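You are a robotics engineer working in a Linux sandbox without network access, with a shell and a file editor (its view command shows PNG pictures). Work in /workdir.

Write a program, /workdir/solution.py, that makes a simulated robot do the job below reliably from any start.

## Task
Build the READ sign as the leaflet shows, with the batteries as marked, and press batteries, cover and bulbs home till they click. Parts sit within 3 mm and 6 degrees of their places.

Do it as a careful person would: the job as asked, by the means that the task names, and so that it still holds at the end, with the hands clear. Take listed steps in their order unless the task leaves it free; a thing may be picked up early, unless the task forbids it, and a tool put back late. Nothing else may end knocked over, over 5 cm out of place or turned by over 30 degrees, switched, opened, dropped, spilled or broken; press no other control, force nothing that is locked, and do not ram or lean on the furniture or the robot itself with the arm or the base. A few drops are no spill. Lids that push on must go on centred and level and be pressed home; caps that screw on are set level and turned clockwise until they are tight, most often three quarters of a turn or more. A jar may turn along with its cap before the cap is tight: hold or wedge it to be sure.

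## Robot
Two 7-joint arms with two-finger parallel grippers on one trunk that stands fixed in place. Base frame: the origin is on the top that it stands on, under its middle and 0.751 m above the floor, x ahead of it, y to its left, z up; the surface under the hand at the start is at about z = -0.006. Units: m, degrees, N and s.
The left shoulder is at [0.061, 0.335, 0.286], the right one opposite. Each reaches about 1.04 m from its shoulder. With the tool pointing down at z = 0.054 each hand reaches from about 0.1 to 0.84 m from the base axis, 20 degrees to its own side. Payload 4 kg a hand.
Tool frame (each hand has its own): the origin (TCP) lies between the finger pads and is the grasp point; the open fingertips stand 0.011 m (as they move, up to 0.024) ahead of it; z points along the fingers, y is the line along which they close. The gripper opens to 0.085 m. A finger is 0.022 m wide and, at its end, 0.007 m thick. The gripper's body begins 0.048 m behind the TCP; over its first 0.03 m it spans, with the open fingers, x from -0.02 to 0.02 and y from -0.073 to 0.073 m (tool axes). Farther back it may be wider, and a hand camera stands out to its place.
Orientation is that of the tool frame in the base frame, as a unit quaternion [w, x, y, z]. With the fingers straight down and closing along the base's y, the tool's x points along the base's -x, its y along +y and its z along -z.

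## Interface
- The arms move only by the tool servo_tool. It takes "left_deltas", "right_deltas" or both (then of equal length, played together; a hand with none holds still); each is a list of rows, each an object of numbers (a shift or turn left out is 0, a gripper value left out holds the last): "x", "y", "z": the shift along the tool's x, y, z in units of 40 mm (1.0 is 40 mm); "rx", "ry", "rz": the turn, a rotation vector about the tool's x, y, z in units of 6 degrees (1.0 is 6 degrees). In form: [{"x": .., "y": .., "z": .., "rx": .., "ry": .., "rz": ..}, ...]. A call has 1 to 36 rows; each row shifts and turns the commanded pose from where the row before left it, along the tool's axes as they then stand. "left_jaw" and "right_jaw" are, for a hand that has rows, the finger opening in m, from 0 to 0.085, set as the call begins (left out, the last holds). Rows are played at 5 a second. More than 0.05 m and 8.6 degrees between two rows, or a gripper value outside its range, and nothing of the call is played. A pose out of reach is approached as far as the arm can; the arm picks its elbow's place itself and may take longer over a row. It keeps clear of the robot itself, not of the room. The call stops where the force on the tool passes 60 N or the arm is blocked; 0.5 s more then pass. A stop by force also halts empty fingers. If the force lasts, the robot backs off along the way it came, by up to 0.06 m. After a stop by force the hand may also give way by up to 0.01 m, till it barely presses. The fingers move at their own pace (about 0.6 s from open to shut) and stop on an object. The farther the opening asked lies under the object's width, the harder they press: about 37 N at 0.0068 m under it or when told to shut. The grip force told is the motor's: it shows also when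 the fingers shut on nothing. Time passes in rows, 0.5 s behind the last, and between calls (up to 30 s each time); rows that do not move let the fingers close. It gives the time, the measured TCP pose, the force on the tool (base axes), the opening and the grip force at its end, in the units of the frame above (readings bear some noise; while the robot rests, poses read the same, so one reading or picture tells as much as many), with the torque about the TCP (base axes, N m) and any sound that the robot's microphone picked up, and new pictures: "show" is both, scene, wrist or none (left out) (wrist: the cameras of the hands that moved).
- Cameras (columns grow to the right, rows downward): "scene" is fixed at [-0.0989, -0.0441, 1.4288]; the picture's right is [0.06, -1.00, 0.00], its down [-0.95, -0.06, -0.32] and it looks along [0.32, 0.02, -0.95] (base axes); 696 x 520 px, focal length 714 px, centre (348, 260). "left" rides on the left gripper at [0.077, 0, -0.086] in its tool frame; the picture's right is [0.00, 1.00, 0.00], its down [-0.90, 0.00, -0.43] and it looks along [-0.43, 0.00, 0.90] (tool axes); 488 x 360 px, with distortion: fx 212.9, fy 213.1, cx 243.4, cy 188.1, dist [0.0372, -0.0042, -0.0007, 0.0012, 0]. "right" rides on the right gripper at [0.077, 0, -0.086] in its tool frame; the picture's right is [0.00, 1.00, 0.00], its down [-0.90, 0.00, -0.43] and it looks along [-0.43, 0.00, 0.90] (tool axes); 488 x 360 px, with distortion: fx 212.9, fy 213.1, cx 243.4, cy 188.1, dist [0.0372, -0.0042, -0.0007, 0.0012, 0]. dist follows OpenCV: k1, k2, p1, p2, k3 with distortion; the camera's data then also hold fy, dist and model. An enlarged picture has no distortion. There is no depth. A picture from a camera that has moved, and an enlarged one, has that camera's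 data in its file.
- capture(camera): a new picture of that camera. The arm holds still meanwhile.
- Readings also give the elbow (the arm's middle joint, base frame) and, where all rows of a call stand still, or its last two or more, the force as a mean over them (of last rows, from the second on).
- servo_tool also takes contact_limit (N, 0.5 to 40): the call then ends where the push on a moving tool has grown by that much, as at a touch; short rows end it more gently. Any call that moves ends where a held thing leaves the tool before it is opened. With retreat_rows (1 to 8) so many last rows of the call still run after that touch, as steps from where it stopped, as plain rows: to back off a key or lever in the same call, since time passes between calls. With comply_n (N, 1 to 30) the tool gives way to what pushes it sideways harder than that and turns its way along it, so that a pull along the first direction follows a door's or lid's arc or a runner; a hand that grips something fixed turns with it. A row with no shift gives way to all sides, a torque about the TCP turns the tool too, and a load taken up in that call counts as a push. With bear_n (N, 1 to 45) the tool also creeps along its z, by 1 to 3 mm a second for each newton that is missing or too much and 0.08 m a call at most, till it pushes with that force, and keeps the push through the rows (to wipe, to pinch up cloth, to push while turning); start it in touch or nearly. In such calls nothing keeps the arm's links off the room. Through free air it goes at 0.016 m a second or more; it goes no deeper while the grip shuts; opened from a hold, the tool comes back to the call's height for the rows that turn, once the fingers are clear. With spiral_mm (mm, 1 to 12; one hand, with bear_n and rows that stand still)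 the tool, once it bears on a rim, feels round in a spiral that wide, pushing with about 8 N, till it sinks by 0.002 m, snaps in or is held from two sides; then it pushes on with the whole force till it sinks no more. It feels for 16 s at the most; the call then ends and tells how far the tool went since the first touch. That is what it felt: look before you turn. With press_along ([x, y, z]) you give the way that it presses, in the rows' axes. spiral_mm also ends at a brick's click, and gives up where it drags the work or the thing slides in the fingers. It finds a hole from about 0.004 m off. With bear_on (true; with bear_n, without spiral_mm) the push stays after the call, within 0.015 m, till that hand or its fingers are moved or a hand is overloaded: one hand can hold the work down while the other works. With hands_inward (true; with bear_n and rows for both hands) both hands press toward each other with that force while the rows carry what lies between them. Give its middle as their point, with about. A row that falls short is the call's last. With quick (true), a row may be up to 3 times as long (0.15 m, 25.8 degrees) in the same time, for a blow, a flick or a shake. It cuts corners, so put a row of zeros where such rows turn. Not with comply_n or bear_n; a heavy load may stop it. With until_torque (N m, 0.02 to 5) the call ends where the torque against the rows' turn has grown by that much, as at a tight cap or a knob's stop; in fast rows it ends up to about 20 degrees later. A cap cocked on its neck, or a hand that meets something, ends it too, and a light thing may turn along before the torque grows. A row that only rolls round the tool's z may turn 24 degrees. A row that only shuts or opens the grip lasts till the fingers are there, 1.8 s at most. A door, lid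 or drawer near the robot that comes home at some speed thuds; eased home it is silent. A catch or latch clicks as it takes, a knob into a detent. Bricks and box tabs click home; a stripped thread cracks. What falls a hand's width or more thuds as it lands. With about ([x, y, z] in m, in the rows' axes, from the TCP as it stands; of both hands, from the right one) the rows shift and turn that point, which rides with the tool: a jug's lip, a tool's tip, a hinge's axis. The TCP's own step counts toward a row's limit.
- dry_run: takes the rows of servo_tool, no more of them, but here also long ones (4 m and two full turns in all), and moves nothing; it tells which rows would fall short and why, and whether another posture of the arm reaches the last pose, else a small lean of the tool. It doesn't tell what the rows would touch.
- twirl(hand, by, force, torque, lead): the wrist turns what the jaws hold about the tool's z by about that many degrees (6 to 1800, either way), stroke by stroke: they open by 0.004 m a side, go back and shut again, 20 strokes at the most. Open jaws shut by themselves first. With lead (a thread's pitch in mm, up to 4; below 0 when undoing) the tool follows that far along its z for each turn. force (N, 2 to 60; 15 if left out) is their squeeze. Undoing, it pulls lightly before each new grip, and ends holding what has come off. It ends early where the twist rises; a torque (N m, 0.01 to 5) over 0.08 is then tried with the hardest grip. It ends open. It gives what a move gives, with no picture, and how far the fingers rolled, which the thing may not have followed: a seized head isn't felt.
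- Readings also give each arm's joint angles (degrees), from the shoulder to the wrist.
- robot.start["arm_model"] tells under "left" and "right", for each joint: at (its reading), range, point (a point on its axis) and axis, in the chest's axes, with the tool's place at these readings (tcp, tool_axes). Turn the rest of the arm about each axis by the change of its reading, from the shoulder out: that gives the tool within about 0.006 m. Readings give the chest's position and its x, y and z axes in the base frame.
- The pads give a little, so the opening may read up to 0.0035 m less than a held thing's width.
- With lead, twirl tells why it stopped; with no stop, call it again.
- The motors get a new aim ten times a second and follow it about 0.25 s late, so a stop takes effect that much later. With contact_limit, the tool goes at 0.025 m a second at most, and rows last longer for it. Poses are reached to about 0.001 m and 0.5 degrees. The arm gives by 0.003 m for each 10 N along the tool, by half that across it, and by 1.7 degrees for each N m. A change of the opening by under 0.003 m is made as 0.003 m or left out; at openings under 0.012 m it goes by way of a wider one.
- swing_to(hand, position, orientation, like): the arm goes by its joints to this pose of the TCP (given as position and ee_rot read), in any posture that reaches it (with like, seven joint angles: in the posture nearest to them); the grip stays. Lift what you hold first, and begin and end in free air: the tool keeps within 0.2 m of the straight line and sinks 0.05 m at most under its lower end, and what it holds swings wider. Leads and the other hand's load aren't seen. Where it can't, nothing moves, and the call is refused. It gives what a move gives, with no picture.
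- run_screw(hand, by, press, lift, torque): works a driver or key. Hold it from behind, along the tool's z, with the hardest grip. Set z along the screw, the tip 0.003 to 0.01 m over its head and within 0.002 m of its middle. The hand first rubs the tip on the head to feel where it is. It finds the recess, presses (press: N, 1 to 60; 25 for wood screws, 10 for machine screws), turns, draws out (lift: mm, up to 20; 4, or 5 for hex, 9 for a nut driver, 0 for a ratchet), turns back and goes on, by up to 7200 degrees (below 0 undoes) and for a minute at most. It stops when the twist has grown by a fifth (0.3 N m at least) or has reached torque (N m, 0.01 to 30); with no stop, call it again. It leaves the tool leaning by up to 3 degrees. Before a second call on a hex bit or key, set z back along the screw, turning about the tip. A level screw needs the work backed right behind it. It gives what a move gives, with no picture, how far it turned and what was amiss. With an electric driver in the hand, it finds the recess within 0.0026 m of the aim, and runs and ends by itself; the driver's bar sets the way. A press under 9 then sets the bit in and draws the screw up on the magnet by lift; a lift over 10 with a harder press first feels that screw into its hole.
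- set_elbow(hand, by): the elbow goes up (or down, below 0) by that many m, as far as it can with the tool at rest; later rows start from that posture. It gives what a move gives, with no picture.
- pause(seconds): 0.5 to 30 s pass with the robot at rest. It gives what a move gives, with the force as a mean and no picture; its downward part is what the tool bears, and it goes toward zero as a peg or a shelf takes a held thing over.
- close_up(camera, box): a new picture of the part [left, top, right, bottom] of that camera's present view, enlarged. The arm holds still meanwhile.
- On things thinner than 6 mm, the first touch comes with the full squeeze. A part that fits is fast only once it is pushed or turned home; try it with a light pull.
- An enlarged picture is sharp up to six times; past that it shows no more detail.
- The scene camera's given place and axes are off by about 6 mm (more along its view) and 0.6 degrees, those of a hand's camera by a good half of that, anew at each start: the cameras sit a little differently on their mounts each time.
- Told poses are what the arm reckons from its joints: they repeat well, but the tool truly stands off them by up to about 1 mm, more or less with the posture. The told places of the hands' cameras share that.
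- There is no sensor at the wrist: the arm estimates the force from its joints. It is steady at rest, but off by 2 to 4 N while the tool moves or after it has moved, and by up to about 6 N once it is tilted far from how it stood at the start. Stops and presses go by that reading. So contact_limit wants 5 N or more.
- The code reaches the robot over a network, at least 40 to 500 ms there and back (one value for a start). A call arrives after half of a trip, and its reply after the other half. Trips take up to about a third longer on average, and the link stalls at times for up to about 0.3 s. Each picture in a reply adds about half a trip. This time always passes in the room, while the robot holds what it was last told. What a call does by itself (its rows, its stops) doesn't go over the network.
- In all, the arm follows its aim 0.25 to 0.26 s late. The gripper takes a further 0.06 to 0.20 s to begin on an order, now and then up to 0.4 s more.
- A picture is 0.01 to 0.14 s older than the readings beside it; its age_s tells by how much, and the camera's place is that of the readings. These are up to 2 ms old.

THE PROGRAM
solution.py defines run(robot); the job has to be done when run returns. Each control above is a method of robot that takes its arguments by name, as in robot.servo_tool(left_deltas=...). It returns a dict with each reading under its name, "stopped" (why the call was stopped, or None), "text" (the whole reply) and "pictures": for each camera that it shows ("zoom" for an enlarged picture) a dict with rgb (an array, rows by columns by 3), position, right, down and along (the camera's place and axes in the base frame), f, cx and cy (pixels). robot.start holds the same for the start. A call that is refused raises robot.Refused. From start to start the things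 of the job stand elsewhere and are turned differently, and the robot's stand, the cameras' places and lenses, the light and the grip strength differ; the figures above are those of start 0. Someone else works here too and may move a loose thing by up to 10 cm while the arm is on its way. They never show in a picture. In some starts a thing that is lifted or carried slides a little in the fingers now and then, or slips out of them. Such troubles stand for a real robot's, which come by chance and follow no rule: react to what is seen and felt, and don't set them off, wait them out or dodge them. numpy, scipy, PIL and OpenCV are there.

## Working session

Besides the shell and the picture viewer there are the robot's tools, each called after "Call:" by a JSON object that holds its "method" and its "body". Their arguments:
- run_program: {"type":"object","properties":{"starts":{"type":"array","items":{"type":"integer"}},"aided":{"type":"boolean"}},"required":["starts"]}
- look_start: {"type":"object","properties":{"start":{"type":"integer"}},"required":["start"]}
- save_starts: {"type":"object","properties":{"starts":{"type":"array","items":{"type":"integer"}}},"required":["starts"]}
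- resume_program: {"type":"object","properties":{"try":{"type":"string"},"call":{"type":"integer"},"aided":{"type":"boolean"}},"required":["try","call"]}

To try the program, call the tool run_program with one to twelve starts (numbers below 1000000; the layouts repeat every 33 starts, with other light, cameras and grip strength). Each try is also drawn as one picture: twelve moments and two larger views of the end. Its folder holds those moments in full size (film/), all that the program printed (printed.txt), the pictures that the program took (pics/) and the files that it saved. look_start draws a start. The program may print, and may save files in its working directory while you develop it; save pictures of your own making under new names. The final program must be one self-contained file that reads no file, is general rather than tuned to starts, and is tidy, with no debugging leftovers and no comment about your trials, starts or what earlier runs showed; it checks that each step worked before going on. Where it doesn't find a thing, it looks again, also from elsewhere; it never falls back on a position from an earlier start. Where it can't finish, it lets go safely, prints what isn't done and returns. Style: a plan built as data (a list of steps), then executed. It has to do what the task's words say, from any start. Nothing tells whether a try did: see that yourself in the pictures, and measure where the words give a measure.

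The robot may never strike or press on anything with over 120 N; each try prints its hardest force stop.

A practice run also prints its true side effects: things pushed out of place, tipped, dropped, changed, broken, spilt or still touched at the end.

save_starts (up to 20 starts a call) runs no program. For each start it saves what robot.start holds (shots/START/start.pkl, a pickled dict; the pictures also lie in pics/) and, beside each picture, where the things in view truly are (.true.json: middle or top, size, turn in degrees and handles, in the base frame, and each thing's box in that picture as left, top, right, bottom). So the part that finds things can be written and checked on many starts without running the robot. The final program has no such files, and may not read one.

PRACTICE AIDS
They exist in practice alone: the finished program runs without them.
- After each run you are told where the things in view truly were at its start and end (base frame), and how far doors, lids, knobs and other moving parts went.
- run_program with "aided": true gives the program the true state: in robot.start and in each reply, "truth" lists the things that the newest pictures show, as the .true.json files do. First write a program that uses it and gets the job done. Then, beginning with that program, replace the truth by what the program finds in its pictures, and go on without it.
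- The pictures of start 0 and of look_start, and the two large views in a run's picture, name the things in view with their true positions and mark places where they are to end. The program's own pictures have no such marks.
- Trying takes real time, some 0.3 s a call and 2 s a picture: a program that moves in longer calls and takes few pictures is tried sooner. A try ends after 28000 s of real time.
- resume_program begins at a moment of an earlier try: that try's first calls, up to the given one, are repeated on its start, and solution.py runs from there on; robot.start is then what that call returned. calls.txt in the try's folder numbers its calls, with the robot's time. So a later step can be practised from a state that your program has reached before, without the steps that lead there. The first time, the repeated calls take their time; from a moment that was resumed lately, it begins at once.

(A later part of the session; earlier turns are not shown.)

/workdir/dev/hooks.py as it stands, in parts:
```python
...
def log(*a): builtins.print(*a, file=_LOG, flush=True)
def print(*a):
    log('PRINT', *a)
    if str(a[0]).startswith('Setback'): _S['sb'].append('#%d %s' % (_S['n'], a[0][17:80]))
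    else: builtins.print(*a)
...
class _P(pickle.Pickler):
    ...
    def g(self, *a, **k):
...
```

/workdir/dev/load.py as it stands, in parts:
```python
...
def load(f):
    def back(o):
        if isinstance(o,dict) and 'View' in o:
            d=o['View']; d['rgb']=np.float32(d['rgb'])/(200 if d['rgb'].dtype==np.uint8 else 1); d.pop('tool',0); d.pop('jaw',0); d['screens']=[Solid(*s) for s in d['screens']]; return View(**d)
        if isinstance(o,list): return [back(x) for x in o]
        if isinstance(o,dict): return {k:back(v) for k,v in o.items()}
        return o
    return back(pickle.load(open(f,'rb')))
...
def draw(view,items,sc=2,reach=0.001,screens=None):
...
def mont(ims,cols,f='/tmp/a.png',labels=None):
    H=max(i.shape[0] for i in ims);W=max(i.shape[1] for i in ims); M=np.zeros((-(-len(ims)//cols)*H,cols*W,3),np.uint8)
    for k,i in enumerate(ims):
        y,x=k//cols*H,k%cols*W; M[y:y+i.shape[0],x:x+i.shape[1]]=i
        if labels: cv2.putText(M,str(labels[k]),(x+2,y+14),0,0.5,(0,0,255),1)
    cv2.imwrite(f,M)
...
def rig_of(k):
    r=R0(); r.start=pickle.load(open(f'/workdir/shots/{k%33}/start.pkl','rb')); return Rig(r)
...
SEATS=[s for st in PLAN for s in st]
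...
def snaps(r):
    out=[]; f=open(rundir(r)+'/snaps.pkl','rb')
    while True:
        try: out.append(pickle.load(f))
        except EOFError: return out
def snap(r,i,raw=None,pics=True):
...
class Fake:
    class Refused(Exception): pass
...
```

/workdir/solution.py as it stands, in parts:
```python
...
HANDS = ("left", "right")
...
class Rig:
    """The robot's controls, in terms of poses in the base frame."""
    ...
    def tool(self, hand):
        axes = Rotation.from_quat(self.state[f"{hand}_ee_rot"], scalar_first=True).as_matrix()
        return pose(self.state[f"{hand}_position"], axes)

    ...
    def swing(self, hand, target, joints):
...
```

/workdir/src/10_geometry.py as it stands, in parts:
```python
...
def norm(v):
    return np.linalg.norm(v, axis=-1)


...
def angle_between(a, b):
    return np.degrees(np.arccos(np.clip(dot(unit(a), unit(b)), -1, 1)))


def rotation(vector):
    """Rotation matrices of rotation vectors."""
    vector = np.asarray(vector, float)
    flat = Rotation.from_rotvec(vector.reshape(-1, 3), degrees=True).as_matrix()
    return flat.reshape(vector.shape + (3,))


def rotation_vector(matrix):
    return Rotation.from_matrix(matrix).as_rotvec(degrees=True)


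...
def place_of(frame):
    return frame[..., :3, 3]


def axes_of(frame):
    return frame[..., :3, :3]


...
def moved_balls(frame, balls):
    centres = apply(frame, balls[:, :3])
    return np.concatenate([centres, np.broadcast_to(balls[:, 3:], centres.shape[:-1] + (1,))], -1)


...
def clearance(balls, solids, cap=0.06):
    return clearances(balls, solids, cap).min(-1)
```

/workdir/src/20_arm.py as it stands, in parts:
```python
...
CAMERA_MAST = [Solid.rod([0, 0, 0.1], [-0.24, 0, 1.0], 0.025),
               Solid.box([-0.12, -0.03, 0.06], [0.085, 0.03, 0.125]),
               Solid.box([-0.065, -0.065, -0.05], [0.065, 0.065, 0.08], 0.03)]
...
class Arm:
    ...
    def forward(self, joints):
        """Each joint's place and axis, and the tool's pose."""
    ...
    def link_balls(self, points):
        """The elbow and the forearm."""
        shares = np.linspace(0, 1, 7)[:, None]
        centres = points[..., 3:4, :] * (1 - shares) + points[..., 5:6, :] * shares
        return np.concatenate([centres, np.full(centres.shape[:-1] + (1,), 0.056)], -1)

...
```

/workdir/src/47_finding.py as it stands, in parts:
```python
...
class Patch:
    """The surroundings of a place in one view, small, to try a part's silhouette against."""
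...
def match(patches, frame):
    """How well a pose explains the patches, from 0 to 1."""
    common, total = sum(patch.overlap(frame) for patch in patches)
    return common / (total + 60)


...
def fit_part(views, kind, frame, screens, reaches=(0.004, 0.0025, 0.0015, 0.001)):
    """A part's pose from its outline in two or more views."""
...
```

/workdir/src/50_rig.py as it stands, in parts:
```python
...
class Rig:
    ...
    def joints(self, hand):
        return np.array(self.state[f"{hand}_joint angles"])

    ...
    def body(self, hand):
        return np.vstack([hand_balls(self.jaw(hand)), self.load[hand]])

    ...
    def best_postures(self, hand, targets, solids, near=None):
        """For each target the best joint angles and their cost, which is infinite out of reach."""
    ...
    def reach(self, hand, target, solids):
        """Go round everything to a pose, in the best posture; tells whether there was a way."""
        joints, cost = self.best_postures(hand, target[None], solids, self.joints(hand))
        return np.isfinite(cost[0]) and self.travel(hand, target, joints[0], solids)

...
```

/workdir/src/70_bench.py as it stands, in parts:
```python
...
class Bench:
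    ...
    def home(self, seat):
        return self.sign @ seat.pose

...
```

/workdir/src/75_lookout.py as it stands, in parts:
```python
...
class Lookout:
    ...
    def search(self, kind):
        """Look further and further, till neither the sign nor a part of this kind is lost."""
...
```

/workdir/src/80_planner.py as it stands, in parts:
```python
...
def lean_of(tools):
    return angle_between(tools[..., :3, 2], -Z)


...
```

View /workdir/runs/026_start74/film.png

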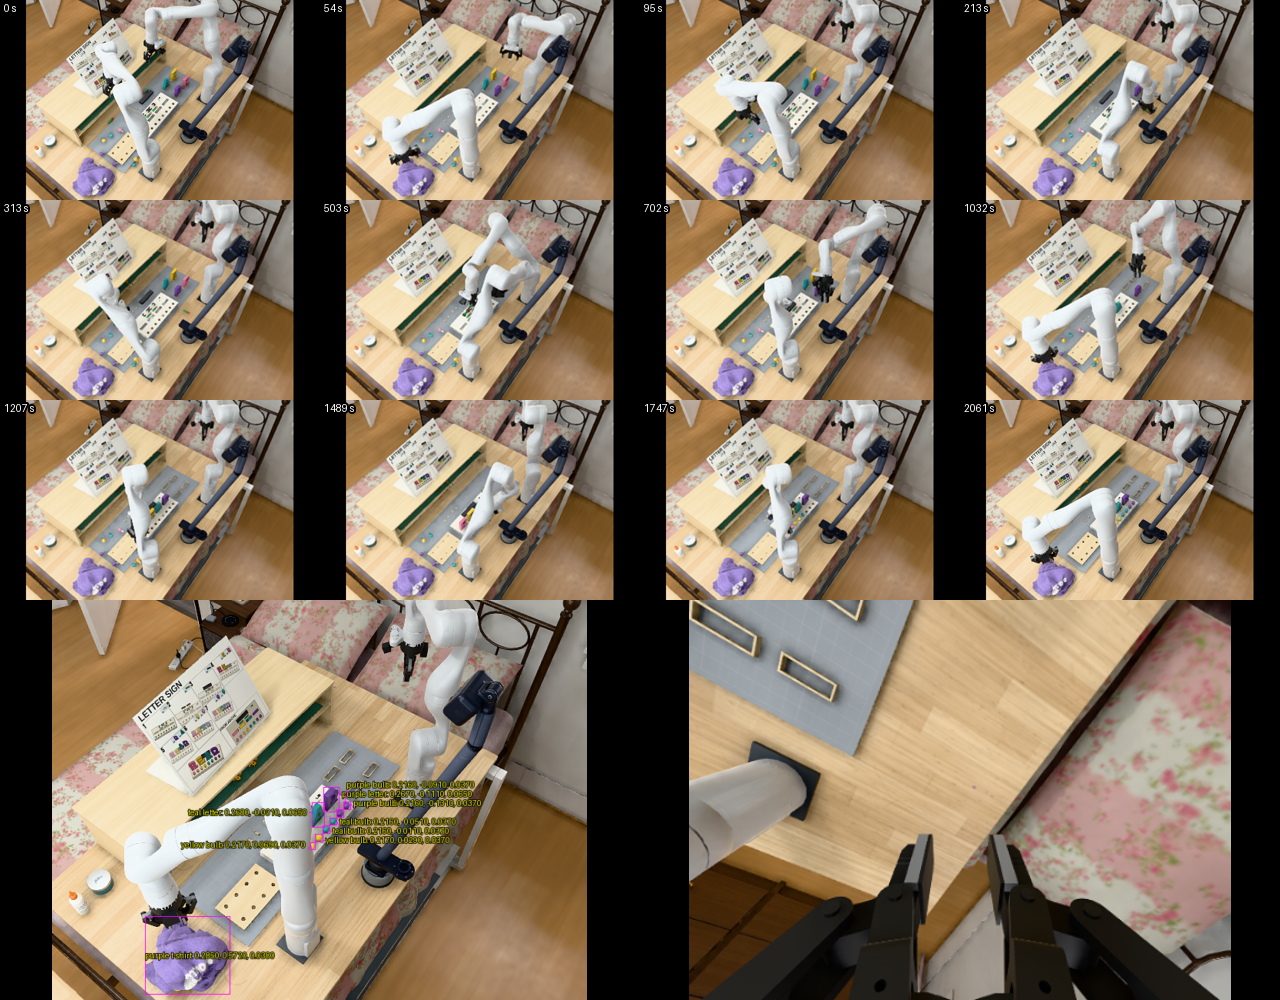

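```bash
cd /workdir && grep -c REFUSED runs/026_*/log.txt runs/021_*/log.txt; grep -h REFUSED runs/02[16]_*/log.txt | sort | uniq -c; dev/lg 74 | tail -8; cat > /tmp/t.py <<'E'
exec(open('dev/load.py').read())
S=snaps(72)
for i in (24,26):
    n,rig,a=snap(72,i,S[i],pics=False)
    hand,target,solids=a
    class F(Fake):
        def swing_to(s,hand,position,orientation,like):
            q0=s.rig.joints(hand); qs=np.linspace(q0,like,40); pts,_,T=s.rig.arms[hand].forward(qs); tr=place_of(T)
            bulge = norm(tr[:, None] - np.linspace(tr[0], tr[-1], 20)).min(1).max(); sag=tr[[0,-1],2].min()-tr[:,2].min()
            print(np.int32(q0),np.int32(like),np.array(position)*1e3,'bulge %.3f sag %.3f maxlean %d'%(bulge,sag,lean_of(T).max()),'mast',clearance(s.rig.arms[hand].link_balls(pts),CAMERA_MAST,0.2).min(), clearance(moved_balls(T,s.rig.body(hand)),CAMERA_MAST,0.2).min())
            raise s.Refused()
    F(rig)
    print(rig.best_postures(hand,target[None],solids,rig.joints(hand)))
    print(rig.reach(hand,target,solids))
E
OMP_NUM_THREADS=1 python3 /tmp/t.py
```

```text
runs/026_start62/log.txt:1
runs/026_start66/log.txt:0
runs/026_start67/log.txt:2
runs/026_start68/log.txt:0
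runs/026_start69/log.txt:0
runs/026_start70/log.txt:0
runs/026_start71/log.txt:10
runs/026_start72/log.txt:85
runs/026_start73/log.txt:40
runs/026_start74/log.txt:1
runs/026_start75/log.txt:3
runs/026_start76/log.txt:0
runs/021_start37/log.txt:1
runs/021_start47/log.txt:0
runs/021_start48/log.txt:1
runs/021_start53/log.txt:0
runs/021_start54/log.txt:6
runs/021_start55/log.txt:0
runs/021_start56/log.txt:4
runs/021_start59/log.txt:10
runs/021_start60/log.txt:8
runs/021_start62/log.txt:1
runs/021_start64/log.txt:0
runs/021_start65/log.txt:1
     26       REFUSED swing_to left it found no way there; nothing moved
    148       REFUSED swing_to right it found no way there; nothing moved
 #902 swing r t2049 [ 279.5 -106.2 203.7] [ 49 -1 -2 133 12 32 147] off2 w28.9 
 #905 swing r t2054 [ 312.5 -175.9 175.7] [ 16 24 0 109 -15 70 80] off0 w28.9 
 track_sign S183 . -> True 0s sign [-0.1 -0. 0. ] -0.16
 measure S184 <letter D [ 267.2 -111.1 64.6] z[ 89 179]> . -> True 3s
 review S185 . -> None 0s
finish 
 #908 swing r t2061 [ 269.9 -560.1 299.9] [-43 1 4 106 0 72 78] off4 w28.9 
PRINT The sign is built.
(array([[ -11.91,   53.61,  -47.15,  137.55, -142.54,   19.92, -142.35]]), array([2.65]))
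[-12  48 -55 116 122 -45 -15] [ -9  20 -66 135 -27  -5 -93] [288.99  46.93 219.47] bulge 0.118 sag 0.000 maxlean 78 mast 0.2 0.17305441506528074
[-12  48 -55 116 122 -45 -15] [ -5  15 -71 140 -31  -9 -98] [233.99  46.93 219.47] bulge 0.101 sag 0.000 maxlean 78 mast 0.2 0.13505528317305623
[-12  48 -55 116 122 -45 -15] [-21  14 -76 130 -26   5 -96] [288.99  46.93 259.47] bulge 0.145 sag 0.000 maxlean 77 mast 0.2 0.2
[-12  48 -55 116 122 -45 -15] [ -32    9  -93  135  -23    3 -107] [233.99  46.93 259.47] bulge 0.137 sag 0.000 maxlean 78 mast 0.2 0.16528392937176195
[-12  48 -55 116 122 -45 -15] [ -11   44  -83  139  -87  -15 -129] [182.95  28.22 173.  ] bulge 0.146 sag 0.000 maxlean 86 mast 0.2 0.041850709566333244
False
(array([[  25.36,   59.21,  -43.03,  131.51, -145.45,   21.87, -139.4 ]]), array([2.69]))
[-12  48 -55 116 122 -45 -15] [  1  23 -60 122 -24  11 -87] [256.57 108.55 242.18] bulge 0.143 sag 0.002 maxlean 75 mast 0.2 0.1798084993037693
[-12  48 -55 116 122 -45 -15] [ -4  17 -64 117 -25  21 -89] [256.57 108.55 287.18] bulge 0.167 sag 0.000 maxlean 75 mast 0.2 0.2
[-12  48 -55 116 122 -45 -15] [ -6  11 -74 123 -26  16 -97] [186.57 108.55 287.18] bulge 0.140 sag 0.000 maxlean 75 mast 0.2 0.15665039590145544
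[-12  48 -55 116 122 -45 -15] [-10   5 -84 126 -32  14 -99] [131.57 108.55 287.18] bulge 0.138 sag 0.000 maxlean 76 mast 0.17908328766318202 0.10517592046882888
[-12  48 -55 116 122 -45 -15] [  5  39 -66 101  55  18 -30] [390.69 198.34 281.81] bulge 0.026 sag 0.000 maxlean 74 mast 0.2 0.2
False
```

```bash
cd /workdir && sed -n '176,184p' runs/026_start72/calls.txt | cut -c1-400; for s in 73 71; do dev/lg $s | grep -B2 -A1 REFUSED | uniq -c | cut -c1-150; echo ======; done
```

```text
176 392.0 s servo_tool
177 394.0 s servo_tool
178 400.8 s swing_to
179 403.4 s swing_to
180 405.3 s servo_tool
181 408.8 s servo_tool
182 412.3 s servo_tool
183 415.9 s servo_tool
184 419.3 s servo_tool
      1  #168 servo l t356 [295.7 -78.9 73.8] F[-0.3, 1.0, 0.7] w13.7 
      1  #169 swing r t360 [ 381.7 -110.6 302.4] [59 18 25 88 1 82 53] off1 w19.6 
      1  REFUSED swing_to right it found no way there; nothing moved
      1  #170 swing r t362 [316.9 38.6 206.1] [67 26 11 92 1 63 66] off0 w19.6 
      6  REFUSED swing_to right it found no way there; nothing moved
      1  #171 swing r t365 [303.8 -0.6 188.5] [ 56 44 -14 74 21 96 28] off0 w19.6 
      1  REFUSED swing_to right it found no way there; nothing moved
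      1  #172 swing r t366 [293.9 -3.8 178.2] [ 57 44 -14 77 21 94 26] off0 w19.6 
      2  REFUSED swing_to right it found no way there; nothing moved
      1  #173 swing r t369 [331. 8.3 240.7] [ 59 42 -1 65 12 102 60] off1 w19.6 
      4  REFUSED swing_to right it found no way there; nothing moved
      1  #176 swing r t383 [315.6 4.2 225.2] [ 56 46 -12 65 19 106 38] off0 w19.6 
     26  REFUSED swing_to right it found no way there; nothing moved
      1  #177 swing r t390 [361.3 15.4 229.3] [ 52 43 -3 62 10 100 123] off3 w19.6 
======
      1  #709 swing r t1718 [135.2 -55.5 313.3] [ 50 16 -65 104 35 94 27] off1 w22.8 
      1  #712 swing r t1733 [ 85.4 -14.5 256.4] [ 84 38 -35 89 31 107 3] off0 w22.8 
      1  REFUSED swing_to right it found no way there; nothing moved
      1  #713 swing r t1735 [142.1 -1.5 226. ] [ 87 44 -24 88 37 107 1] off0 w22.8 
      1  REFUSED swing_to right it found no way there; nothing moved
      1  #714 swing r t1736 [142.1 -1.3 266.8] [ 86 41 -25 86 37 111 5] off0 w22.8 
      1  REFUSED swing_to right it found no way there; nothing moved
      1  #715 swing r t1738 [ 85.5 -14.8 296.8] [ 84 35 -36 85 31 112 6] off0 w22.8 
      3  REFUSED swing_to right it found no way there; nothing moved
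      1  #716 swing r t1742 [127.6 -5.3 217.5] [ 86 44 -27 89 35 105 1] off0 w22.8 
      1  REFUSED swing_to right it found no way there; nothing moved
      1  #717 swing r t1744 [127.2 -1.2 216.4] [ 86 44 -27 88 36 105 1] off0 w22.8 
      2  REFUSED swing_to right it found no way there; nothing moved
      1  #718 swing r t1746 [112.8 18. 278. ] [ 84 34 -31 86 35 105 30] off1 w22.8 
      1 --
      1  insert <left lean 13/77 w24+12 tip[ 3.9 -1.7 2.6] c15.5>
      1  goal_for S152 <left lean 13/77 w24+12 tip[ 3.9 -1.7 2.6] c15.5> . . 0.0028 -> . 0s
      1  REFUSED swing_to left it found no way there; nothing moved
      1  #823 swing l t2019 [179.5 113.2 175.7] [ 55 35 -19 102 12 86 -43] off1 w23.2
======
```

```bash
cd /workdir && head -c 1800 dev/x4.py; echo; echo ------; head -c 1500 dev/x5.py; grep -n "swing l" runs/026_start74/log.txt | tail -12
```

```text
def run(robot):
    import pickle
    rig=Rig(robot); rng=np.random.default_rng(0); out=[]
    hand='left'; arm=rig.arms[hand]; floor=[Solid.box([-1,-1,-.1],[1,1,.02]),Solid.box([.2,-1,-.1],[1,.15,.13])]
    rig.park('right',UNKNOWN_BENCH)
    n=0
    for k in range(8000):
        a=rng.uniform(-70,30); out_=turn(Z,a)@X; lean=rng.uniform(20,70); roll=rng.choice([0,0,180,90,-90,rng.uniform(-40,40),rng.uniform(0,360)])
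        R=turn(Z,a+rng.uniform(-30,30))@turn(Y,lean)@DOWN@turn(Z,roll); jaw=rng.choice([0,.036,.05])
        tip=np.r_[arm.shoulder[:2],0.004]+0.05/np.abs(out_).max()*out_
        goal=pose(tip,R)@pose(-fingertip(jaw)*Z)
        B=moved_balls(goal,finger_balls(jaw)); goal=shifted(goal,(0.002-(B[:,2]-B[:,3]).min())*Z)
        while clearance(moved_balls(goal,finger_balls(jaw)),rig.stand())<0.0015: goal=shifted(goal,0.0003*out_)
        if clearance(moved_balls(goal,gripper_balls(jaw)),rig.stand())<0.014: continue
        start=shifted(goal,0.04*out_+0.05*Z)
        if clearance(moved_balls(start,hand_balls(jaw)),rig.stand()+floor)<0.012: continue
        if np.isinf(rig.best_postures(hand,np.array([start,goal]),[])[1]).any(): continue
        rig.hold(hand,3,jaw=jaw)
        try: rig.go(hand,start,floor)
        except Setback as e: continue
        rig.glide(hand,goal,0.002,contact_limit=7)
        T=rig.tool(hand)
        print('%d lean %d jaw %.0f'%(a,lean,jaw*1e3),'short %.1f'%(1e3*gap(T,goal)[0]),[['%.1f'%(1e3*clearance(moved_balls(T,b),[s])) for s in arm.foot()] for b in (finger_balls(jaw),gripper_balls(jaw))],str(rig.state['stopped'])[:60])
        rig.glide(hand,start,0.005); n+=1
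        if n==20: break

------

def run(robot):
    np.set_printoptions(precision=1,suppress=True)
    rig=Rig(robot); floor=[Solid.box([-1,-1,-.1],[1,1,.01]),Solid.box([.22,-1,-.1],[1,.15,.13])]
    rig.park('right',UNKNOWN_BENCH); hand='left'; rig.hold(hand,3,jaw=0)
    def say(t): print(t,(place_of(rig.tool(hand))-place_of(T0))*1e3,'%.1f'%gap(T0,rig.tool(hand))[1],np.array(rig.state[hand+'_ft_force'])-f0,rig.state['stopped'] and 'stop' or '')
    for y,lean,mode in ((-.16,50,0),(-.16,50,1),(-.16,50,2),(-.16,-40,1),(-.16,-40,2),(0,0,1),(0,0,2)):
        R=turn(Z,-90)@turn(Y,-lean)@DOWN@turn(Z,180*(lean<0))
        try: rig.go(hand,pose([.15,y,.2],R),floor)
        except Setback: continue
        rig.glide(hand,pose([.15,y,.04],R),.01)
        rig.glide(hand,shifted(rig.tool(hand),-.04*Z),.0015,contact_limit=6); rig.hold(hand,2)
        T0=rig.tool(hand); f0=np.array(rig.state[hand+'_ft_force']); print('==',y,lean,mode,f0)
        for f in (14,24,33,33,33):
            if mode==2:
                s=(place_of(T0)-place_of(rig.tool(hand))+(np.array(rig.state[hand+'_ft_force'])-f0)*.0004)*[1,1,0]
                rig.bear(hand,f,6,s)
            else: rig.bear(hand,f,6,-.0012*Z*mode,comply_n=3)
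            say('%d'%f)
        rig.glide(hand,shifted(rig.tool(hand),.18*Z))
841:      #841 swing l t1894 [375.2 451.3  94.3] [-53  37 -31 109   6  52 133] off1 w36.4   
850:      #849 swing l t1910 [167.7 158.  214. ] [ 29  21 -42 113  11  80  63] off1 w22.9   
851:      #850 swing l t1914 [ 145.  -136.1  169.8] [ 93  52 -24  81  57  97  30] off0 w22.9   
852:      #851 swing l t1915 [ 200.2 -135.6   94.2] [ 89  59 -21  85  62  88  26] off0 w22.9   
872:      #870 swing l t1945 [ 117.5 -141.    99.5] [ 96  59 -23  80  57  92  23] off0 w29.1   
873:      #871 swing l t1953 [245.6 107.6 199.7] [ -22  -12  -60  137  -26   32 -111] off0 w29.1   
874:      #874 swing l t1957 [211.9 116.4 188.1] [ 52  27 -39 115  34  78 -45] off0 w29.1   
875:      #877 swing l t1961 [265.8  95.8 199.6] [ 39  20   0 106  -9  70 -64] off0 w29.1   
882:      #880 swing l t1975 [296.8  90.4 194.3] [  21    3    1  140  -61   31 -118] off1 w29.1   
883:      #883 swing l t1981 [189.1  21.4 170.3] [ 86  34  -1  99  23  79 -63] off1 w29.1   
884:      #886 swing l t1984 [264.8  16.8 200.1] [ 47  26   0  96 -11  73 -71] off0 w29.1   
891:      #889 swing l t2005 [269.6 559.9 299.9] [-37   1  11 106   0  72  78] off10 w29.1   
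```

```bash
cd /workdir && python3 - <<'E'
import pickle
s=pickle.load(open('shots/6/start.pkl','rb'))
open('dev/x7.py','w').write('''
AM=%r
def run(robot):
    np.set_printoptions(precision=0,suppress=True)
    print([k for k in robot.start][:40])
    st=dict(robot.start); st.setdefault('arm_model',AM)
    st['pictures']={h:robot.capture(camera=h)['pictures'][h] for h in HANDS}
    class R:
        start=st; Refused=robot.Refused
        def __getattr__(s,n): return getattr(robot,n)
    rig=Rig(R()); h='right'; arm=rig.arms[h]; q0=rig.joints(h); T0=rig.tool(h)
    def tr(q):
        q=np.array(q,float); T=arm.forward(q)[2]
        try: rig.swing(h,T,q)
        except robot.Refused as e: print(q,place_of(T)*1e3,'REFUSED'); return
        print(q,'ok',rig.joints(h))
        try: rig.swing(h,T0,q0); print('   back',rig.joints(h))
        except robot.Refused: print('   back refused'); raise SystemExit
    A=np.array([5,39,-66,101,55,18,-30]); B=np.array([-4,17,-64,117,-25,21,-89])
    for q in (A,B):
        for s in (1,.8,.6,.4,.2): tr(q0+s*(q-q0))
    tr([-11.91,53.61,-47.15,137.55,37.5,-19.92,37.6]+np.array([0,-10,0,-10,0,0,0]))
'''%(s['arm_model'],))
E
cat src/*.py dev/x7.py > solution.py
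```

```text
(no output)
```

Call:
{"method": "resume_program", "body": {"try": "026_start72", "call": 179}}

```text
start 72: the program ran to its end; ended at 441 s after 19 calls; force stops 0; side effects: sign cover is still touched; picture: runs/027_start72/film.png
truly, at the start (base frame, m): teal letter middle [0.352, -0.201, 0.046], turned -90.0 degrees; yellow letter middle [0.353, -0.301, 0.046], turned -90.0 degrees; purple letter middle [0.247, -0.202, 0.046], turned -90.0 degrees; pink letter middle [0.248, -0.302, 0.046], turned -90.0 degrees; rechargeable battery middle [0.441, 0.164, 0.006], turned -6.0 degrees; rechargeable battery middle [0.427, 0.022, 0.006], turned -12.0 degrees; battery cover middle [0.467, -0.126, 0.009], turned 88.0 degrees; pink bulb middle [0.409, 0.339, 0.009], turned -106.0 degrees; pink bulb middle [0.145, 0.447, 0.001], turned -149.0 degrees; yellow bulb middle [0.233, 0.418, 0.021], turned -90.0 degrees; yellow bulb middle [0.272, 0.461, 0.009], turned 142.0 degrees; teal bulb middle [0.414, 0.4, 0.009], turned -46.0 degrees; teal bulb middle [0.391, 0.306, 0.009], turned 7.0 degrees; purple bulb middle [0.356, 0.408, 0.009], turned -72.0 degrees; purple bulb middle [0.136, 0.396, 0.001], turned 109.0 degrees; wing nut middle [0.534, 0.005, 0.133], turned -90.0 degrees
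truly, at the end (base frame, m): teal letter middle [0.352, -0.201, 0.046], turned -90.0 degrees; yellow letter middle [0.353, -0.301, 0.046], turned -90.0 degrees; purple letter middle [0.247, -0.202, 0.046], turned -90.0 degrees; pink letter middle [0.248, -0.302, 0.046], turned -90.0 degrees; rechargeable battery middle [0.316, 0.012, 0.034], turned -89.0 degrees; battery cover middle [0.237, 0.116, 0.277], turned 138.0 degrees; pink bulb middle [0.409, 0.339, 0.009], turned -106.0 degrees; pink bulb middle [0.145, 0.447, 0.001], turned -149.0 degrees; yellow bulb middle [0.233, 0.418, 0.021], turned -90.0 degrees; yellow bulb middle [0.272, 0.461, 0.009], turned 142.0 degrees; teal bulb middle [0.414, 0.4, 0.009], turned -46.0 degrees; teal bulb middle [0.391, 0.306, 0.009], turned 7.0 degrees; purple bulb middle [0.356, 0.408, 0.009], turned -72.0 degrees; purple bulb middle [0.136, 0.396, 0.001], turned 109.0 degrees; sign base middle [0.266, 0.043, 0.018], turned -90.0 degrees; purple t-shirt middle [0.274, 0.607, 0.035], its own corners (two of the hem, then the upper outer ends) [[0.282, 0.513, -0.005], [0.254, 0.618, -0.007], [0.403, 0.528, 0.003], [0.214, 0.538, -0.008]], the middle of its top edge [0.305, 0.718, -0.004], 12% lying open
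['stopped', 'text', 'time_s', 'left_position', 'left_ee_rot', 'left_ft_force', 'left_moment', 'left_width', 'left_finger_force', 'left_joint angles', 'left_elbow', 'right_position', 'right_ee_rot', 'right_ft_force', 'right_moment', 'right_width', 'right_finger_force', 'right_joint angles', 'right_elbow', 'chest position', 'chest axes', 'pictures', 'arm_model']
[  5.  39. -66. 101.  55.  18. -30.] [405. 200. 292.] REFUSED
[  2.  41. -64. 104.  69.   5. -27.] [424. 202. 299.] REFUSED
[ -2.  43. -62. 107.  82.  -7. -24.] ok [ -3.  44. -63. 107.  81.  -6. -23.]
   back [-12.  48. -54. 117. 122. -46. -14.]
[ -5.  45. -60. 110.  96. -20. -21.] ok [ -5.  44. -58. 110.  94. -21. -20.]
   back [-12.  48. -54. 116. 122. -46. -15.]
[ -9.  47. -58. 113. 109. -32. -18.] ok [ -8.  46. -56. 114. 108. -34. -17.]
   back [-11.  48. -53. 117. 121. -47. -14.]
[ -4.  17. -64. 117. -25.  21. -89.] [263. 114. 293.] REFUSED
[ -6.  23. -62. 117.   5.   8. -74.] [365. 108. 284.] REFUSED
[ -7.  30. -61. 117.  34.  -5. -60.] [420. 124. 301.] REFUSED
[ -9.  36. -59. 117.  64. -19. -45.] ok [-10.  37. -60. 117.  62. -18. -43.]
   back [-11.  47. -54. 117. 122. -47. -14.]
[-11.  42. -57. 117.  93. -32. -30.] ok [-10.  42. -57. 117.  92. -32. -29.]
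   back [-11.  47. -53. 116. 121. -47. -14.]
[-12.  44. -47. 128.  38. -20.  38.] ok [-11.  43. -46. 128.  39. -20.  36.]
   back [-11.  48. -53. 116. 122. -47. -14.]
```

```bash
cd /workdir && cat > /tmp/t.py <<'E'
exec(open('dev/load.py').read())
rig=rig_of(72); arm=rig.arms['right']
q0=np.array([-12,48,-55,116,122,-45,-15.])
A=np.array([5,39,-66,101,55,18,-30]); B=np.array([-4,17,-64,117,-25,21,-89])
def feat(arm,a,b):
    qs=np.linspace(a,b,30); P,_,T=arm.forward(qs); g=T[:,2,:3]
    tw=rotation_vector(axes_of(T[0]).T@axes_of(T[-1])); S=axes_of(T[0])@rotation(np.linspace(0,1,30)[:,None]*tw)
    dev=max(norm(rotation_vector(np.swapaxes(S,1,2)@axes_of(t))).min() for t in T)
    return np.array([norm(tw),angle_between(g[0],g[-1]),angle_between(g,g[0]).max(),dev,lean_of(T).max(),P[:,3,2].min()*1e3,P[:,5,2].min()*1e3])
for q in (A,B):
    for s in (1,.8,.6,.4): print(s,feat(arm,q0,q0+s*(q-q0)))
# all swings while holding
rows=[]
for f in glob.glob('runs/0[12][1-9]_*/log.txt'):
    hold=None; last={}
    for l in open(f):
        if 'work_on seat' in l: seat=int(l.split('seat')[1])
        m=re.search(r'(insert|lay_down) <(\w)',l)
        if m: hold=m.group(2)
        if 'let_go' in l or 'slipped' in l: hold=None
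        m=re.search(r'#(\d+) swing (\w) t\d+ \[.*?\] \[(.*?)\]',l)
        if m:
            h=m.group(2); q=np.array(m.group(3).split(),float)
            if h in last and len(q)==7: rows.append((f[5:17],m.group(1),hold==h,seat if hold else -1,last[h],q,h))
            last[h]=q
        m=re.search(r'#\d+ servo (\w)',l)
        if m: last.pop(m.group(1),None)
print(len(rows))
for r in rows:
    if r[2] and (r[4][5]*r[5][5]<=0 or r[3]==2): print(*r[:6],feat(rig.arms['left' if r[6]=='l' else 'right'],r[4],r[5]).astype(int))
print(sum(r[4][5]*r[5][5]<=0 for r in rows))
E
OMP_NUM_THREADS=1 python3 /tmp/t.py | sed 's/\. / /g; s/  */ /g' | tail -70
```

```text
1 [ 74.01 42.56 42.56 8.67 74.42 571.2 362.34]
0.8 [ 60.15 30.43 30.43 5.47 74.42 571.2 362.34]
0.6 [ 45.75 19.84 19.84 3.04 74.42 571.2 362.34]
0.4 [ 30.88 11.15 11.15 1.33 74.42 571.2 362.34]
1 [169.64 117.4 117.4 93.99 74.85 571.2 362.34]
0.8 [152.84 104.12 104.12 11.18 74.86 571.2 362.34]
0.6 [114.58 79.83 79.83 6.57 74.86 571.2 362.34]
0.4 [ 76.09 52 52 3.08 74.86 571.2 362.34]
14717
18
```

```bash
cd /workdir && sed -i 's/(insert|lay_down) </(insert|lay_down) +</' /tmp/t.py; OMP_NUM_THREADS=1 python3 /tmp/t.py | sed 's/\. / /g; s/  */ /g' | tail -n +9 | cut -c1-140 | tail -50
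```

```text
Traceback (most recent call last):
  File "/tmp/t.py", line 24, in <module>
    if h in last and len(q)==7: rows.append((f[5:17],m.group(1),hold==h,seat if hold else -1,last[h],q,h))
                                                                        ^^^^
NameError: name 'seat' is not defined. Did you mean: 'Seat'?
```

```bash
cd /workdir && sed -i 's/hold=None; last={}/hold=None; last={}; seat=-1/' /tmp/t.py; OMP_NUM_THREADS=1 python3 /tmp/t.py | sed 's/\. / /g; s/  */ /g' | tail -n +9 | cut -c1-140 | tail -45
```

```text
14717
017_start57/ 97 True -1 [ 2 50 -59 120 -128 -9 -130.] [ -39 57 -53 137 -74 14 -116.] [ 35 31 31 1 55 519 290]
18
```

```bash
cd /workdir && sed -i "s/if 'work_on seat' in l/if 'work_on ' in l/; s/if r\[2\] and (r\[4\]\[5\]\*r\[5\]\[5\]<=0 or r\[3\]==2)/if r[4][5]*r[5][5]<=0 or r[2] and r[3]==2/" /tmp/t.py; OMP_NUM_THREADS=1 python3 /tmp/t.py | sed 's/\. / /g; s/  */ /g' | tail -n +9 | cut -c1-140 | tail -60
```

```text
14717
021_start60/ 205 True 2 [ 11 21 -20 126 18 33 -40.] [ -1 26 -42 132 26 22 22.] [ 78 7 7 2 10 665 402]
021_start37/ 122 False -1 [-77 34 -50 140 67 -23 45.] [-57 2 -9 105 0 72 77.] [ 69 51 51 21 52 637 367]
021_start37/ 207 True 2 [ 47 28 20 117 -12 42 -47.] [ 65 26 38 127 -28 35 -93.] [ 59 5 5 0 5 656 403]
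016_start28/ 715 False -1 [ 48 28 -21 99 94 -12 17.] [ 49 35 -29 102 78 3 20.] [ 18 14 14 0 57 632 426]
021_start47/ 243 True 2 [ 50 28 20 116 -12 44 -44.] [ 71 28 38 121 -27 38 -105.] [ 69 7 7 1 5 655 408]
018_start48/ 207 True 2 [ 17 26 5 136 -107 52 51.] [ -2 26 -18 136 -98 44 -38.] [ 85 72 72 1 57 663 364]
018_start48/ 208 True 2 [ -2 26 -18 136 -98 44 -38.] [ -23 36 -41 128 -81 35 -129.] [ 80 68 68 0 59 628 363]
018_start48/ 209 True 2 [ -23 36 -41 128 -81 35 -129.] [ -24 62 -39 133 -103 29 -161.] [ 76 66 66 1 61 486 232]
021_start65/ 175 True 2 [50 45 -3 79 8 79 27.] [ 28 32 0 132 -91 36 -24.] [162 17 20 13 42 583 340]
021_start56/ 191 True 2 [ 20 31 1 124 -70 30 -48.] [ 9 32 0 129 -71 31 -35.] [ 0 0 0 0 30 642 345]
021_start56/ 231 True 2 [ 44 33 0 104 0 49 -47.] [ 74 32 32 111 -24 43 -120.] [ 88 6 6 2 5 638 404]
018_start42/ 196 True 2 [37 27 -3 99 12 63 16.] [ 29 29 1 124 -70 27 -56.] [155 19 22 10 29 653 373]
018_start42/ 212 True 2 [ 23 36 4 112 -60 35 -60.] [ 12 36 0 117 -60 33 -50.] [ 1 1 1 0 29 625 346]
017_start39/ 198 True 2 [ 67 60 24 66 4 87 -140.] [ 66 66 20 52 3 95 -144.] [ 1 1 1 0 38 454 318]
017_start47/ 176 True 2 [ 51 28 20 116 -12 43 -44.] [ 71 28 38 121 -27 39 -105.] [ 69 5 5 0 4 655 408]
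026_start75/ 177 True 2 [37 41 -2 85 7 77 26.] [ 21 33 0 130 -93 35 -25.] [157 16 19 13 42 603 338]
016_start25/ 104 False -1 [ 52 29 -14 111 50 51 75.] [ -9 23 -46 135 111 0 124.] [ 89 4 4 1 32 654 411]
016_start25/ 107 False -1 [ -9 23 -46 135 111 0 124.] [ 35 22 -13 115 21 41 19.] [178 36 36 89 32 674 411]
021_start48/ 178 True 2 [ 30 48 16 128 -111 62 164.] [ 32 52 21 114 -101 65 157.] [ 9 3 3 0 53 543 251]
026_start73/ 213 True 2 [ 58 30 20 113 -12 44 -49.] [ 75 28 36 120 -27 39 -114.] [ 75 5 5 0 5 649 405]
017_start57/ 97 True 0 [ 2 50 -59 120 -128 -9 -130.] [ -39 57 -53 137 -74 14 -116.] [ 35 31 31 1 55 519 290]
017_start57/ 342 True 2 [ 25 26 -7 117 5 38 -84.] [ 2 26 -40 126 28 36 25.] [135 0 1 1 1 664 410]
017_start45/ 239 True 2 [ 41 39 -46 100 54 74 -90.] [ 3 25 -76 135 70 32 -79.] [ 44 22 22 2 26 615 440]
017_start45/ 240 True 2 [ 3 25 -76 135 70 32 -79.] [-34 67 -62 136 135 3 -44.] [ 48 28 28 4 52 455 277]
026_start67/ 201 True 2 [ 45 33 1 104 0 49 -39.] [ 71 31 33 114 -25 41 -108.] [ 90 6 6 1 6 638 403]
018_start38/ 887 False 11 [40 -9 -3 57 -2 16 76.] [ 60 0 -1 68 -12 -11 71.] [ 28 16 16 1 122 701 824]
018_start38/ 888 False 11 [ 60 0 -1 68 -12 -11 71.] [ 42 10 -16 30 -46 18 79.] [ 27 14 14 3 127 700 824]
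018_start38/ 950 False 11 [41 24 2 20 25 87 24.] [ 27 -22 2 41 -70 -10 49.] [131 126 126 19 161 670 896]
018_start38/ 952 False 11 [ 58 -10 -14 32 -34 -10 28.] [ 37 -4 -7 71 -22 36 22.] [ 88 87 87 7 165 699 828]
018_start38/ 1002 False 11 [40 -9 -4 57 -2 16 76.] [ 60 0 -1 68 -7 -11 66.] [ 27 16 16 0 122 701 824]
018_start38/ 1003 False 11 [ 60 0 -1 68 -7 -11 66.] [ 41 10 -18 30 -45 18 78.] [ 27 15 15 4 127 700 824]
018_start38/ 1012 False 11 [ 26 -21 8 8 -44 42 11.] [ 29 -22 1 41 -66 -11 46.] [ 33 32 32 6 167 675 973]
018_start38/ 1013 False 11 [ 29 -22 1 41 -66 -11 46.] [ 32 -13 -16 68 -100 27 18.] [100 39 39 4 162 675 872]
021_start55/ 191 True 2 [ 34 31 0 107 0 49 15.] [ 70 29 35 117 -25 40 -105.] [134 6 7 3 6 646 407]
026_start66/ 207 True 2 [ 37 34 1 103 0 49 -63.] [ 25 34 -31 110 26 42 17.] [115 5 5 1 6 634 399]
018_start37/ 122 False -1 [-76 33 -48 141 70 -26 42.] [-48 1 0 106 0 72 77.] [ 70 53 53 23 53 641 366]
018_start37/ 207 True 2 [ 48 28 21 117 -13 42 -47.] [ 66 26 39 126 -29 35 -92.] [ 58 5 5 0 4 656 405]
018_start37/ 756 False -1 [ 59 19 -24 139 -56 -10 -7.] [-36 1 11 106 0 72 78.] [ 33 29 29 16 29 684 399]
026_start72/ 168 False -1 [ 11 39 -53 124 40 0 -8.] [-58 43 -55 139 103 -15 -28.] [ 25 12 12 0 49 597 346]
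026_start72/ 169 False -1 [-58 43 -55 139 103 -15 -28.] [-56 68 -60 130 101 4 -17.] [ 1 1 1 0 49 448 266]
026_start72/ 179 True 2 [-41 34 -46 130 144 -43 11.] [-12 48 -55 116 122 -45 -15.] [ 35 35 35 2 74 571 362]
026_start72/ 203 False -1 [-44 -20 -21 140 123 -47 4.] [-16 -21 -33 132 30 43 50.] [ 47 16 26 24 62 677 517]
018_start46/ 175 True 2 [ 42 36 12 99 -7 60 -68.] [ 17 30 -33 118 27 38 14.] [123 13 13 4 14 625 396]
021_start54/ 171 True 2 [ 36 32 -10 104 8 44 62.] [ 46 31 -2 105 2 42 34.] [ 29 1 1 0 2 643 419]
017_start63/ 192 True 2 [ 44 54 -10 57 3 110 -143.] [ -16 40 -30 131 -64 55 -159.] [117 27 28 13 68 533 321]
017_start63/ 193 True 2 [ -16 40 -30 131 -64 55 -159.] [ -29 61 -45 138 -114 23 -153.] [ 56 37 37 5 68 493 254]
026_start69/ 256 True 2 [ 75 23 8 111 19 25 21.] [ 69 26 38 124 -44 36 -87.] [164 32 32 94 24 662 412]
026_start70/ 208 True 2 [ 31 29 2 111 0 47 0.] [ 67 25 39 126 -27 37 -94.] [114 6 7 2 7 653 407]
18
```

```bash
cd /workdir && cat > dev/x7.py <<'E'

def run(robot):
    np.set_printoptions(precision=0,suppress=True)
    st=dict(robot.start)
    st['pictures']={h:robot.capture(camera=h)['pictures'][h] for h in HANDS}
    class R:
        start=st; Refused=robot.Refused
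        def __getattr__(s,n): return getattr(robot,n)
    rig=Rig(R()); h='right'; arm=rig.arms[h]; q0=rig.joints(h); T0=rig.tool(h)
    def tr(q):
        q=np.array(q,float); T=arm.forward(q)[2]
        try: rig.swing(h,T,q)
        except robot.Refused as e: print(q,place_of(T)*1e3,'REFUSED'); return
        print(q,place_of(T)*1e3,'ok',rig.joints(h)-q)
        try: rig.swing(h,T0,q0)
        except robot.Refused: print('   back refused'); raise SystemExit
    A=np.array([5,39,-66,101,55,18,-30]); B=np.array([-4,17,-64,117,-25,21,-89])
    for q in (A,B):
        for d in ([10,0,0,0,0,0,0],[25,0,0,0,0,0,0],[0,0,0,15,0,0,0],[0,0,0,30,0,0,0],[-20,0,0,20,0,0,0],[0,-15,0,0,0,0,0]): tr(np.minimum(q+d,140))
E
cat src/*.py dev/x7.py > solution.py
```

```text
(no output)
```

Call:
{"method": "resume_program", "body": {"try": "026_start72", "call": 179}}

```text
start 72: the program ran to its end; ended at 405 s after 14 calls; force stops 0; side effects: sign cover is still touched; picture: runs/028_start72/film.png
truly, at the start (base frame, m): teal letter middle [0.352, -0.201, 0.046], turned -90.0 degrees; yellow letter middle [0.353, -0.301, 0.046], turned -90.0 degrees; purple letter middle [0.247, -0.202, 0.046], turned -90.0 degrees; pink letter middle [0.248, -0.302, 0.046], turned -90.0 degrees; rechargeable battery middle [0.441, 0.164, 0.006], turned -6.0 degrees; rechargeable battery middle [0.427, 0.022, 0.006], turned -12.0 degrees; battery cover middle [0.467, -0.126, 0.009], turned 88.0 degrees; pink bulb middle [0.409, 0.339, 0.009], turned -106.0 degrees; pink bulb middle [0.145, 0.447, 0.001], turned -149.0 degrees; yellow bulb middle [0.233, 0.418, 0.021], turned -90.0 degrees; yellow bulb middle [0.272, 0.461, 0.009], turned 142.0 degrees; teal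 bulb middle [0.414, 0.4, 0.009], turned -46.0 degrees; teal bulb middle [0.391, 0.306, 0.009], turned 7.0 degrees; purple bulb middle [0.356, 0.408, 0.009], turned -72.0 degrees; purple bulb middle [0.136, 0.396, 0.001], turned 109.0 degrees; wing nut middle [0.534, 0.005, 0.133], turned -90.0 degrees
truly, at the end (base frame, m): teal letter middle [0.352, -0.201, 0.046], turned -90.0 degrees; yellow letter middle [0.353, -0.301, 0.046], turned -90.0 degrees; purple letter middle [0.247, -0.202, 0.046], turned -90.0 degrees; pink letter middle [0.248, -0.302, 0.046], turned -90.0 degrees; rechargeable battery middle [0.316, 0.012, 0.034], turned -89.0 degrees; battery cover middle [0.238, 0.116, 0.275], turned 136.0 degrees; pink bulb middle [0.409, 0.339, 0.009], turned -106.0 degrees; pink bulb middle [0.145, 0.447, 0.001], turned -149.0 degrees; yellow bulb middle [0.233, 0.418, 0.021], turned -90.0 degrees; yellow bulb middle [0.272, 0.461, 0.009], turned 142.0 degrees; teal bulb middle [0.414, 0.4, 0.009], turned -46.0 degrees; teal bulb middle [0.391, 0.306, 0.009], turned 7.0 degrees; purple bulb middle [0.356, 0.408, 0.009], turned -72.0 degrees; purple bulb middle [0.136, 0.396, 0.001], turned 109.0 degrees; sign base middle [0.266, 0.043, 0.018], turned -90.0 degrees; purple t-shirt middle [0.274, 0.607, 0.035], its own corners (two of the hem, then the upper outer ends) [[0.282, 0.513, -0.005], [0.254, 0.618, -0.007], [0.403, 0.528, 0.003], [0.214, 0.538, -0.008]], the middle of its top edge [0.305, 0.718, -0.004], 12% lying open
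[ 15.  39. -66. 101.  55.  18. -30.] [307. 252. 292.] REFUSED
[ 30.  39. -66. 101.  55.  18. -30.] [148. 296. 292.] REFUSED
[  5.  39. -66. 116.  55.  18. -30.] [298. 132. 195.] REFUSED
[  5.  39. -66. 131.  55.  18. -30.] [196.  31. 124.] REFUSED
[-15.  39. -66. 121.  55.  18. -30.] [399.   6. 168.] REFUSED
[  5.  24. -66. 101.  55.  18. -30.] [390. 199. 393.] REFUSED
[  6.  17. -64. 117. -25.  21. -89.] [183. 142. 293.] REFUSED
[ 21.  17. -64. 117. -25.  21. -89.] [ 56. 158. 293.] REFUSED
[ -4.  17. -64. 132. -25.  21. -89.] [176.  20. 198.] REFUSED
[ -4.  17. -64. 140. -25.  21. -89.] [128. -40. 160.] REFUSED
[-24.  17. -64. 137. -25.  21. -89.] [248. -65. 173.] REFUSED
[ -4.   2. -64. 117. -25.  21. -89.] [255. 114. 337.] REFUSED
```

```bash
cd /workdir && for s in 67 68 70 71 74 75 76; do echo == $s; dev/lg $s | grep -E "measure.*False|review.*<" | head -8; done; python3 - <<'E'
import pickle
s=pickle.load(open('shots/6/start.pkl','rb')); print(s['arm_model']['right']['range'])
E
```

```text
== 67
 measure S188 <letter A [274.3 -35.7 64.6] z[ 92 -173]> . -> False 9s
 measure S194 <letter A [272.9 -37. 65.2] z[ 91 -176]> . -> False 9s
 measure S200 <letter A [273.6 -38. 64.5] z[ 92 -175]> . -> False 9s
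 measure S206 <letter A [273.3 -36. 65.6] z[ 91 -176]> . -> False 9s
 measure S215 <letter A [271.7 -36.9 64.5] z[ 89 -176]> . -> False 9s
 measure S220 <letter A [273.1 -35.6 65.5] z[ 91 -177]> . -> False 9s
 measure S225 <letter A [273.7 -37. 65.4] z[ 91 -176]> . -> False 9s
 measure S230 <letter A [272.8 -37.5 66. ] z[ 91 -173]> . -> False 8s
== 68
 review S74 . -> None <letter R None> 0s
 review S82 . -> None <letter R None> 0s
 review S90 . -> None <letter R None> 0s
== 70
 measure S174 <letter A [ 271.3 -152.8 69.8] z[ 89 -176]> . -> False 9s
== 71
 review S4 . -> None <cover None> 0s
 review S114 . -> None <purple bulb None> 0s
== 74
 review S96 . -> None <yellow bulb None> 0s
== 75
 measure S67 <letter D [309.4 476.6 42.2] z[ 94 -92]> . -> False 12s
== 76
 measure S8 <battery [412.2 -52.6 11.9] z[89 85]> . -> False 0s
 review S9 . -> None <battery None> 0s
 measure S174 <letter A [ 305.9 -138.3 67.4] z[ 89 179]> . -> False 10s
 measure S179 <letter A [ 305.9 -138.3 67.4] z[ 89 179]> . -> False 8s
 measure S185 <letter A [ 307.9 -139.3 68.8] z[ 92 -179]> . -> False 9s
 measure S191 <letter A [ 307.8 -138.8 70. ] z[ 91 178]> . -> False 9s
 measure S197 <letter A [ 307. -139.8 70.3] z[ 92 -178]> . -> False 9s
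 measure S206 <letter A [ 306.5 -138.5 67.1] z[ 90 179]> . -> False 9s
[[-175.0, 175.0], [-126.0, 126.0], [-175.0, 175.0], [2.0, 145.0], [-175.0, 175.0], [-117.0, 117.0], [-175.0, 175.0]]
```

```bash
cd /workdir && cat > /tmp/t.py <<'E'
exec(open('dev/load.py').read())
ims=[]
for r,S in ((67,188),(70,174),(76,174),(75,67)):
  n,b,a=snap(r,S)
  p,views=a
  T=b.home(SEATS[5]) if r!=75 else p.pose
  ft=fit_part(views,p.kind,T,b.solids(p)); print(ft.hits,ft.wanted,ft.share,[round(match([Patch(v,p.kind,place_of(T),b.solids(p))],ft.pose),2) for v in views])
  for v in views:
    ims.append(draw(v,[(p.kind.pieces,ft.pose)],sc=1,screens=v.screens+b.solids(p)))
mont(ims,3)
E
OMP_NUM_THREADS=1 python3 /tmp/t.py
```

```text
[31 32  7] [45 40 48] 0.5263157894736842 [np.float64(0.73), np.float64(0.65), np.float64(0.35)]
[30 35 10] [46 41 50] 0.5474452554744526 [np.float64(0.73), np.float64(0.64), np.float64(0.36)]
[20 19 16] [34 43 21] 0.5612244897959183 [np.float64(0.65), np.float64(0.43), np.float64(0.67)]
[ 4 14 18] [56 81 68] 0.17560975609756097 [np.float64(0.38), np.float64(0.68), np.float64(0.64)]
```

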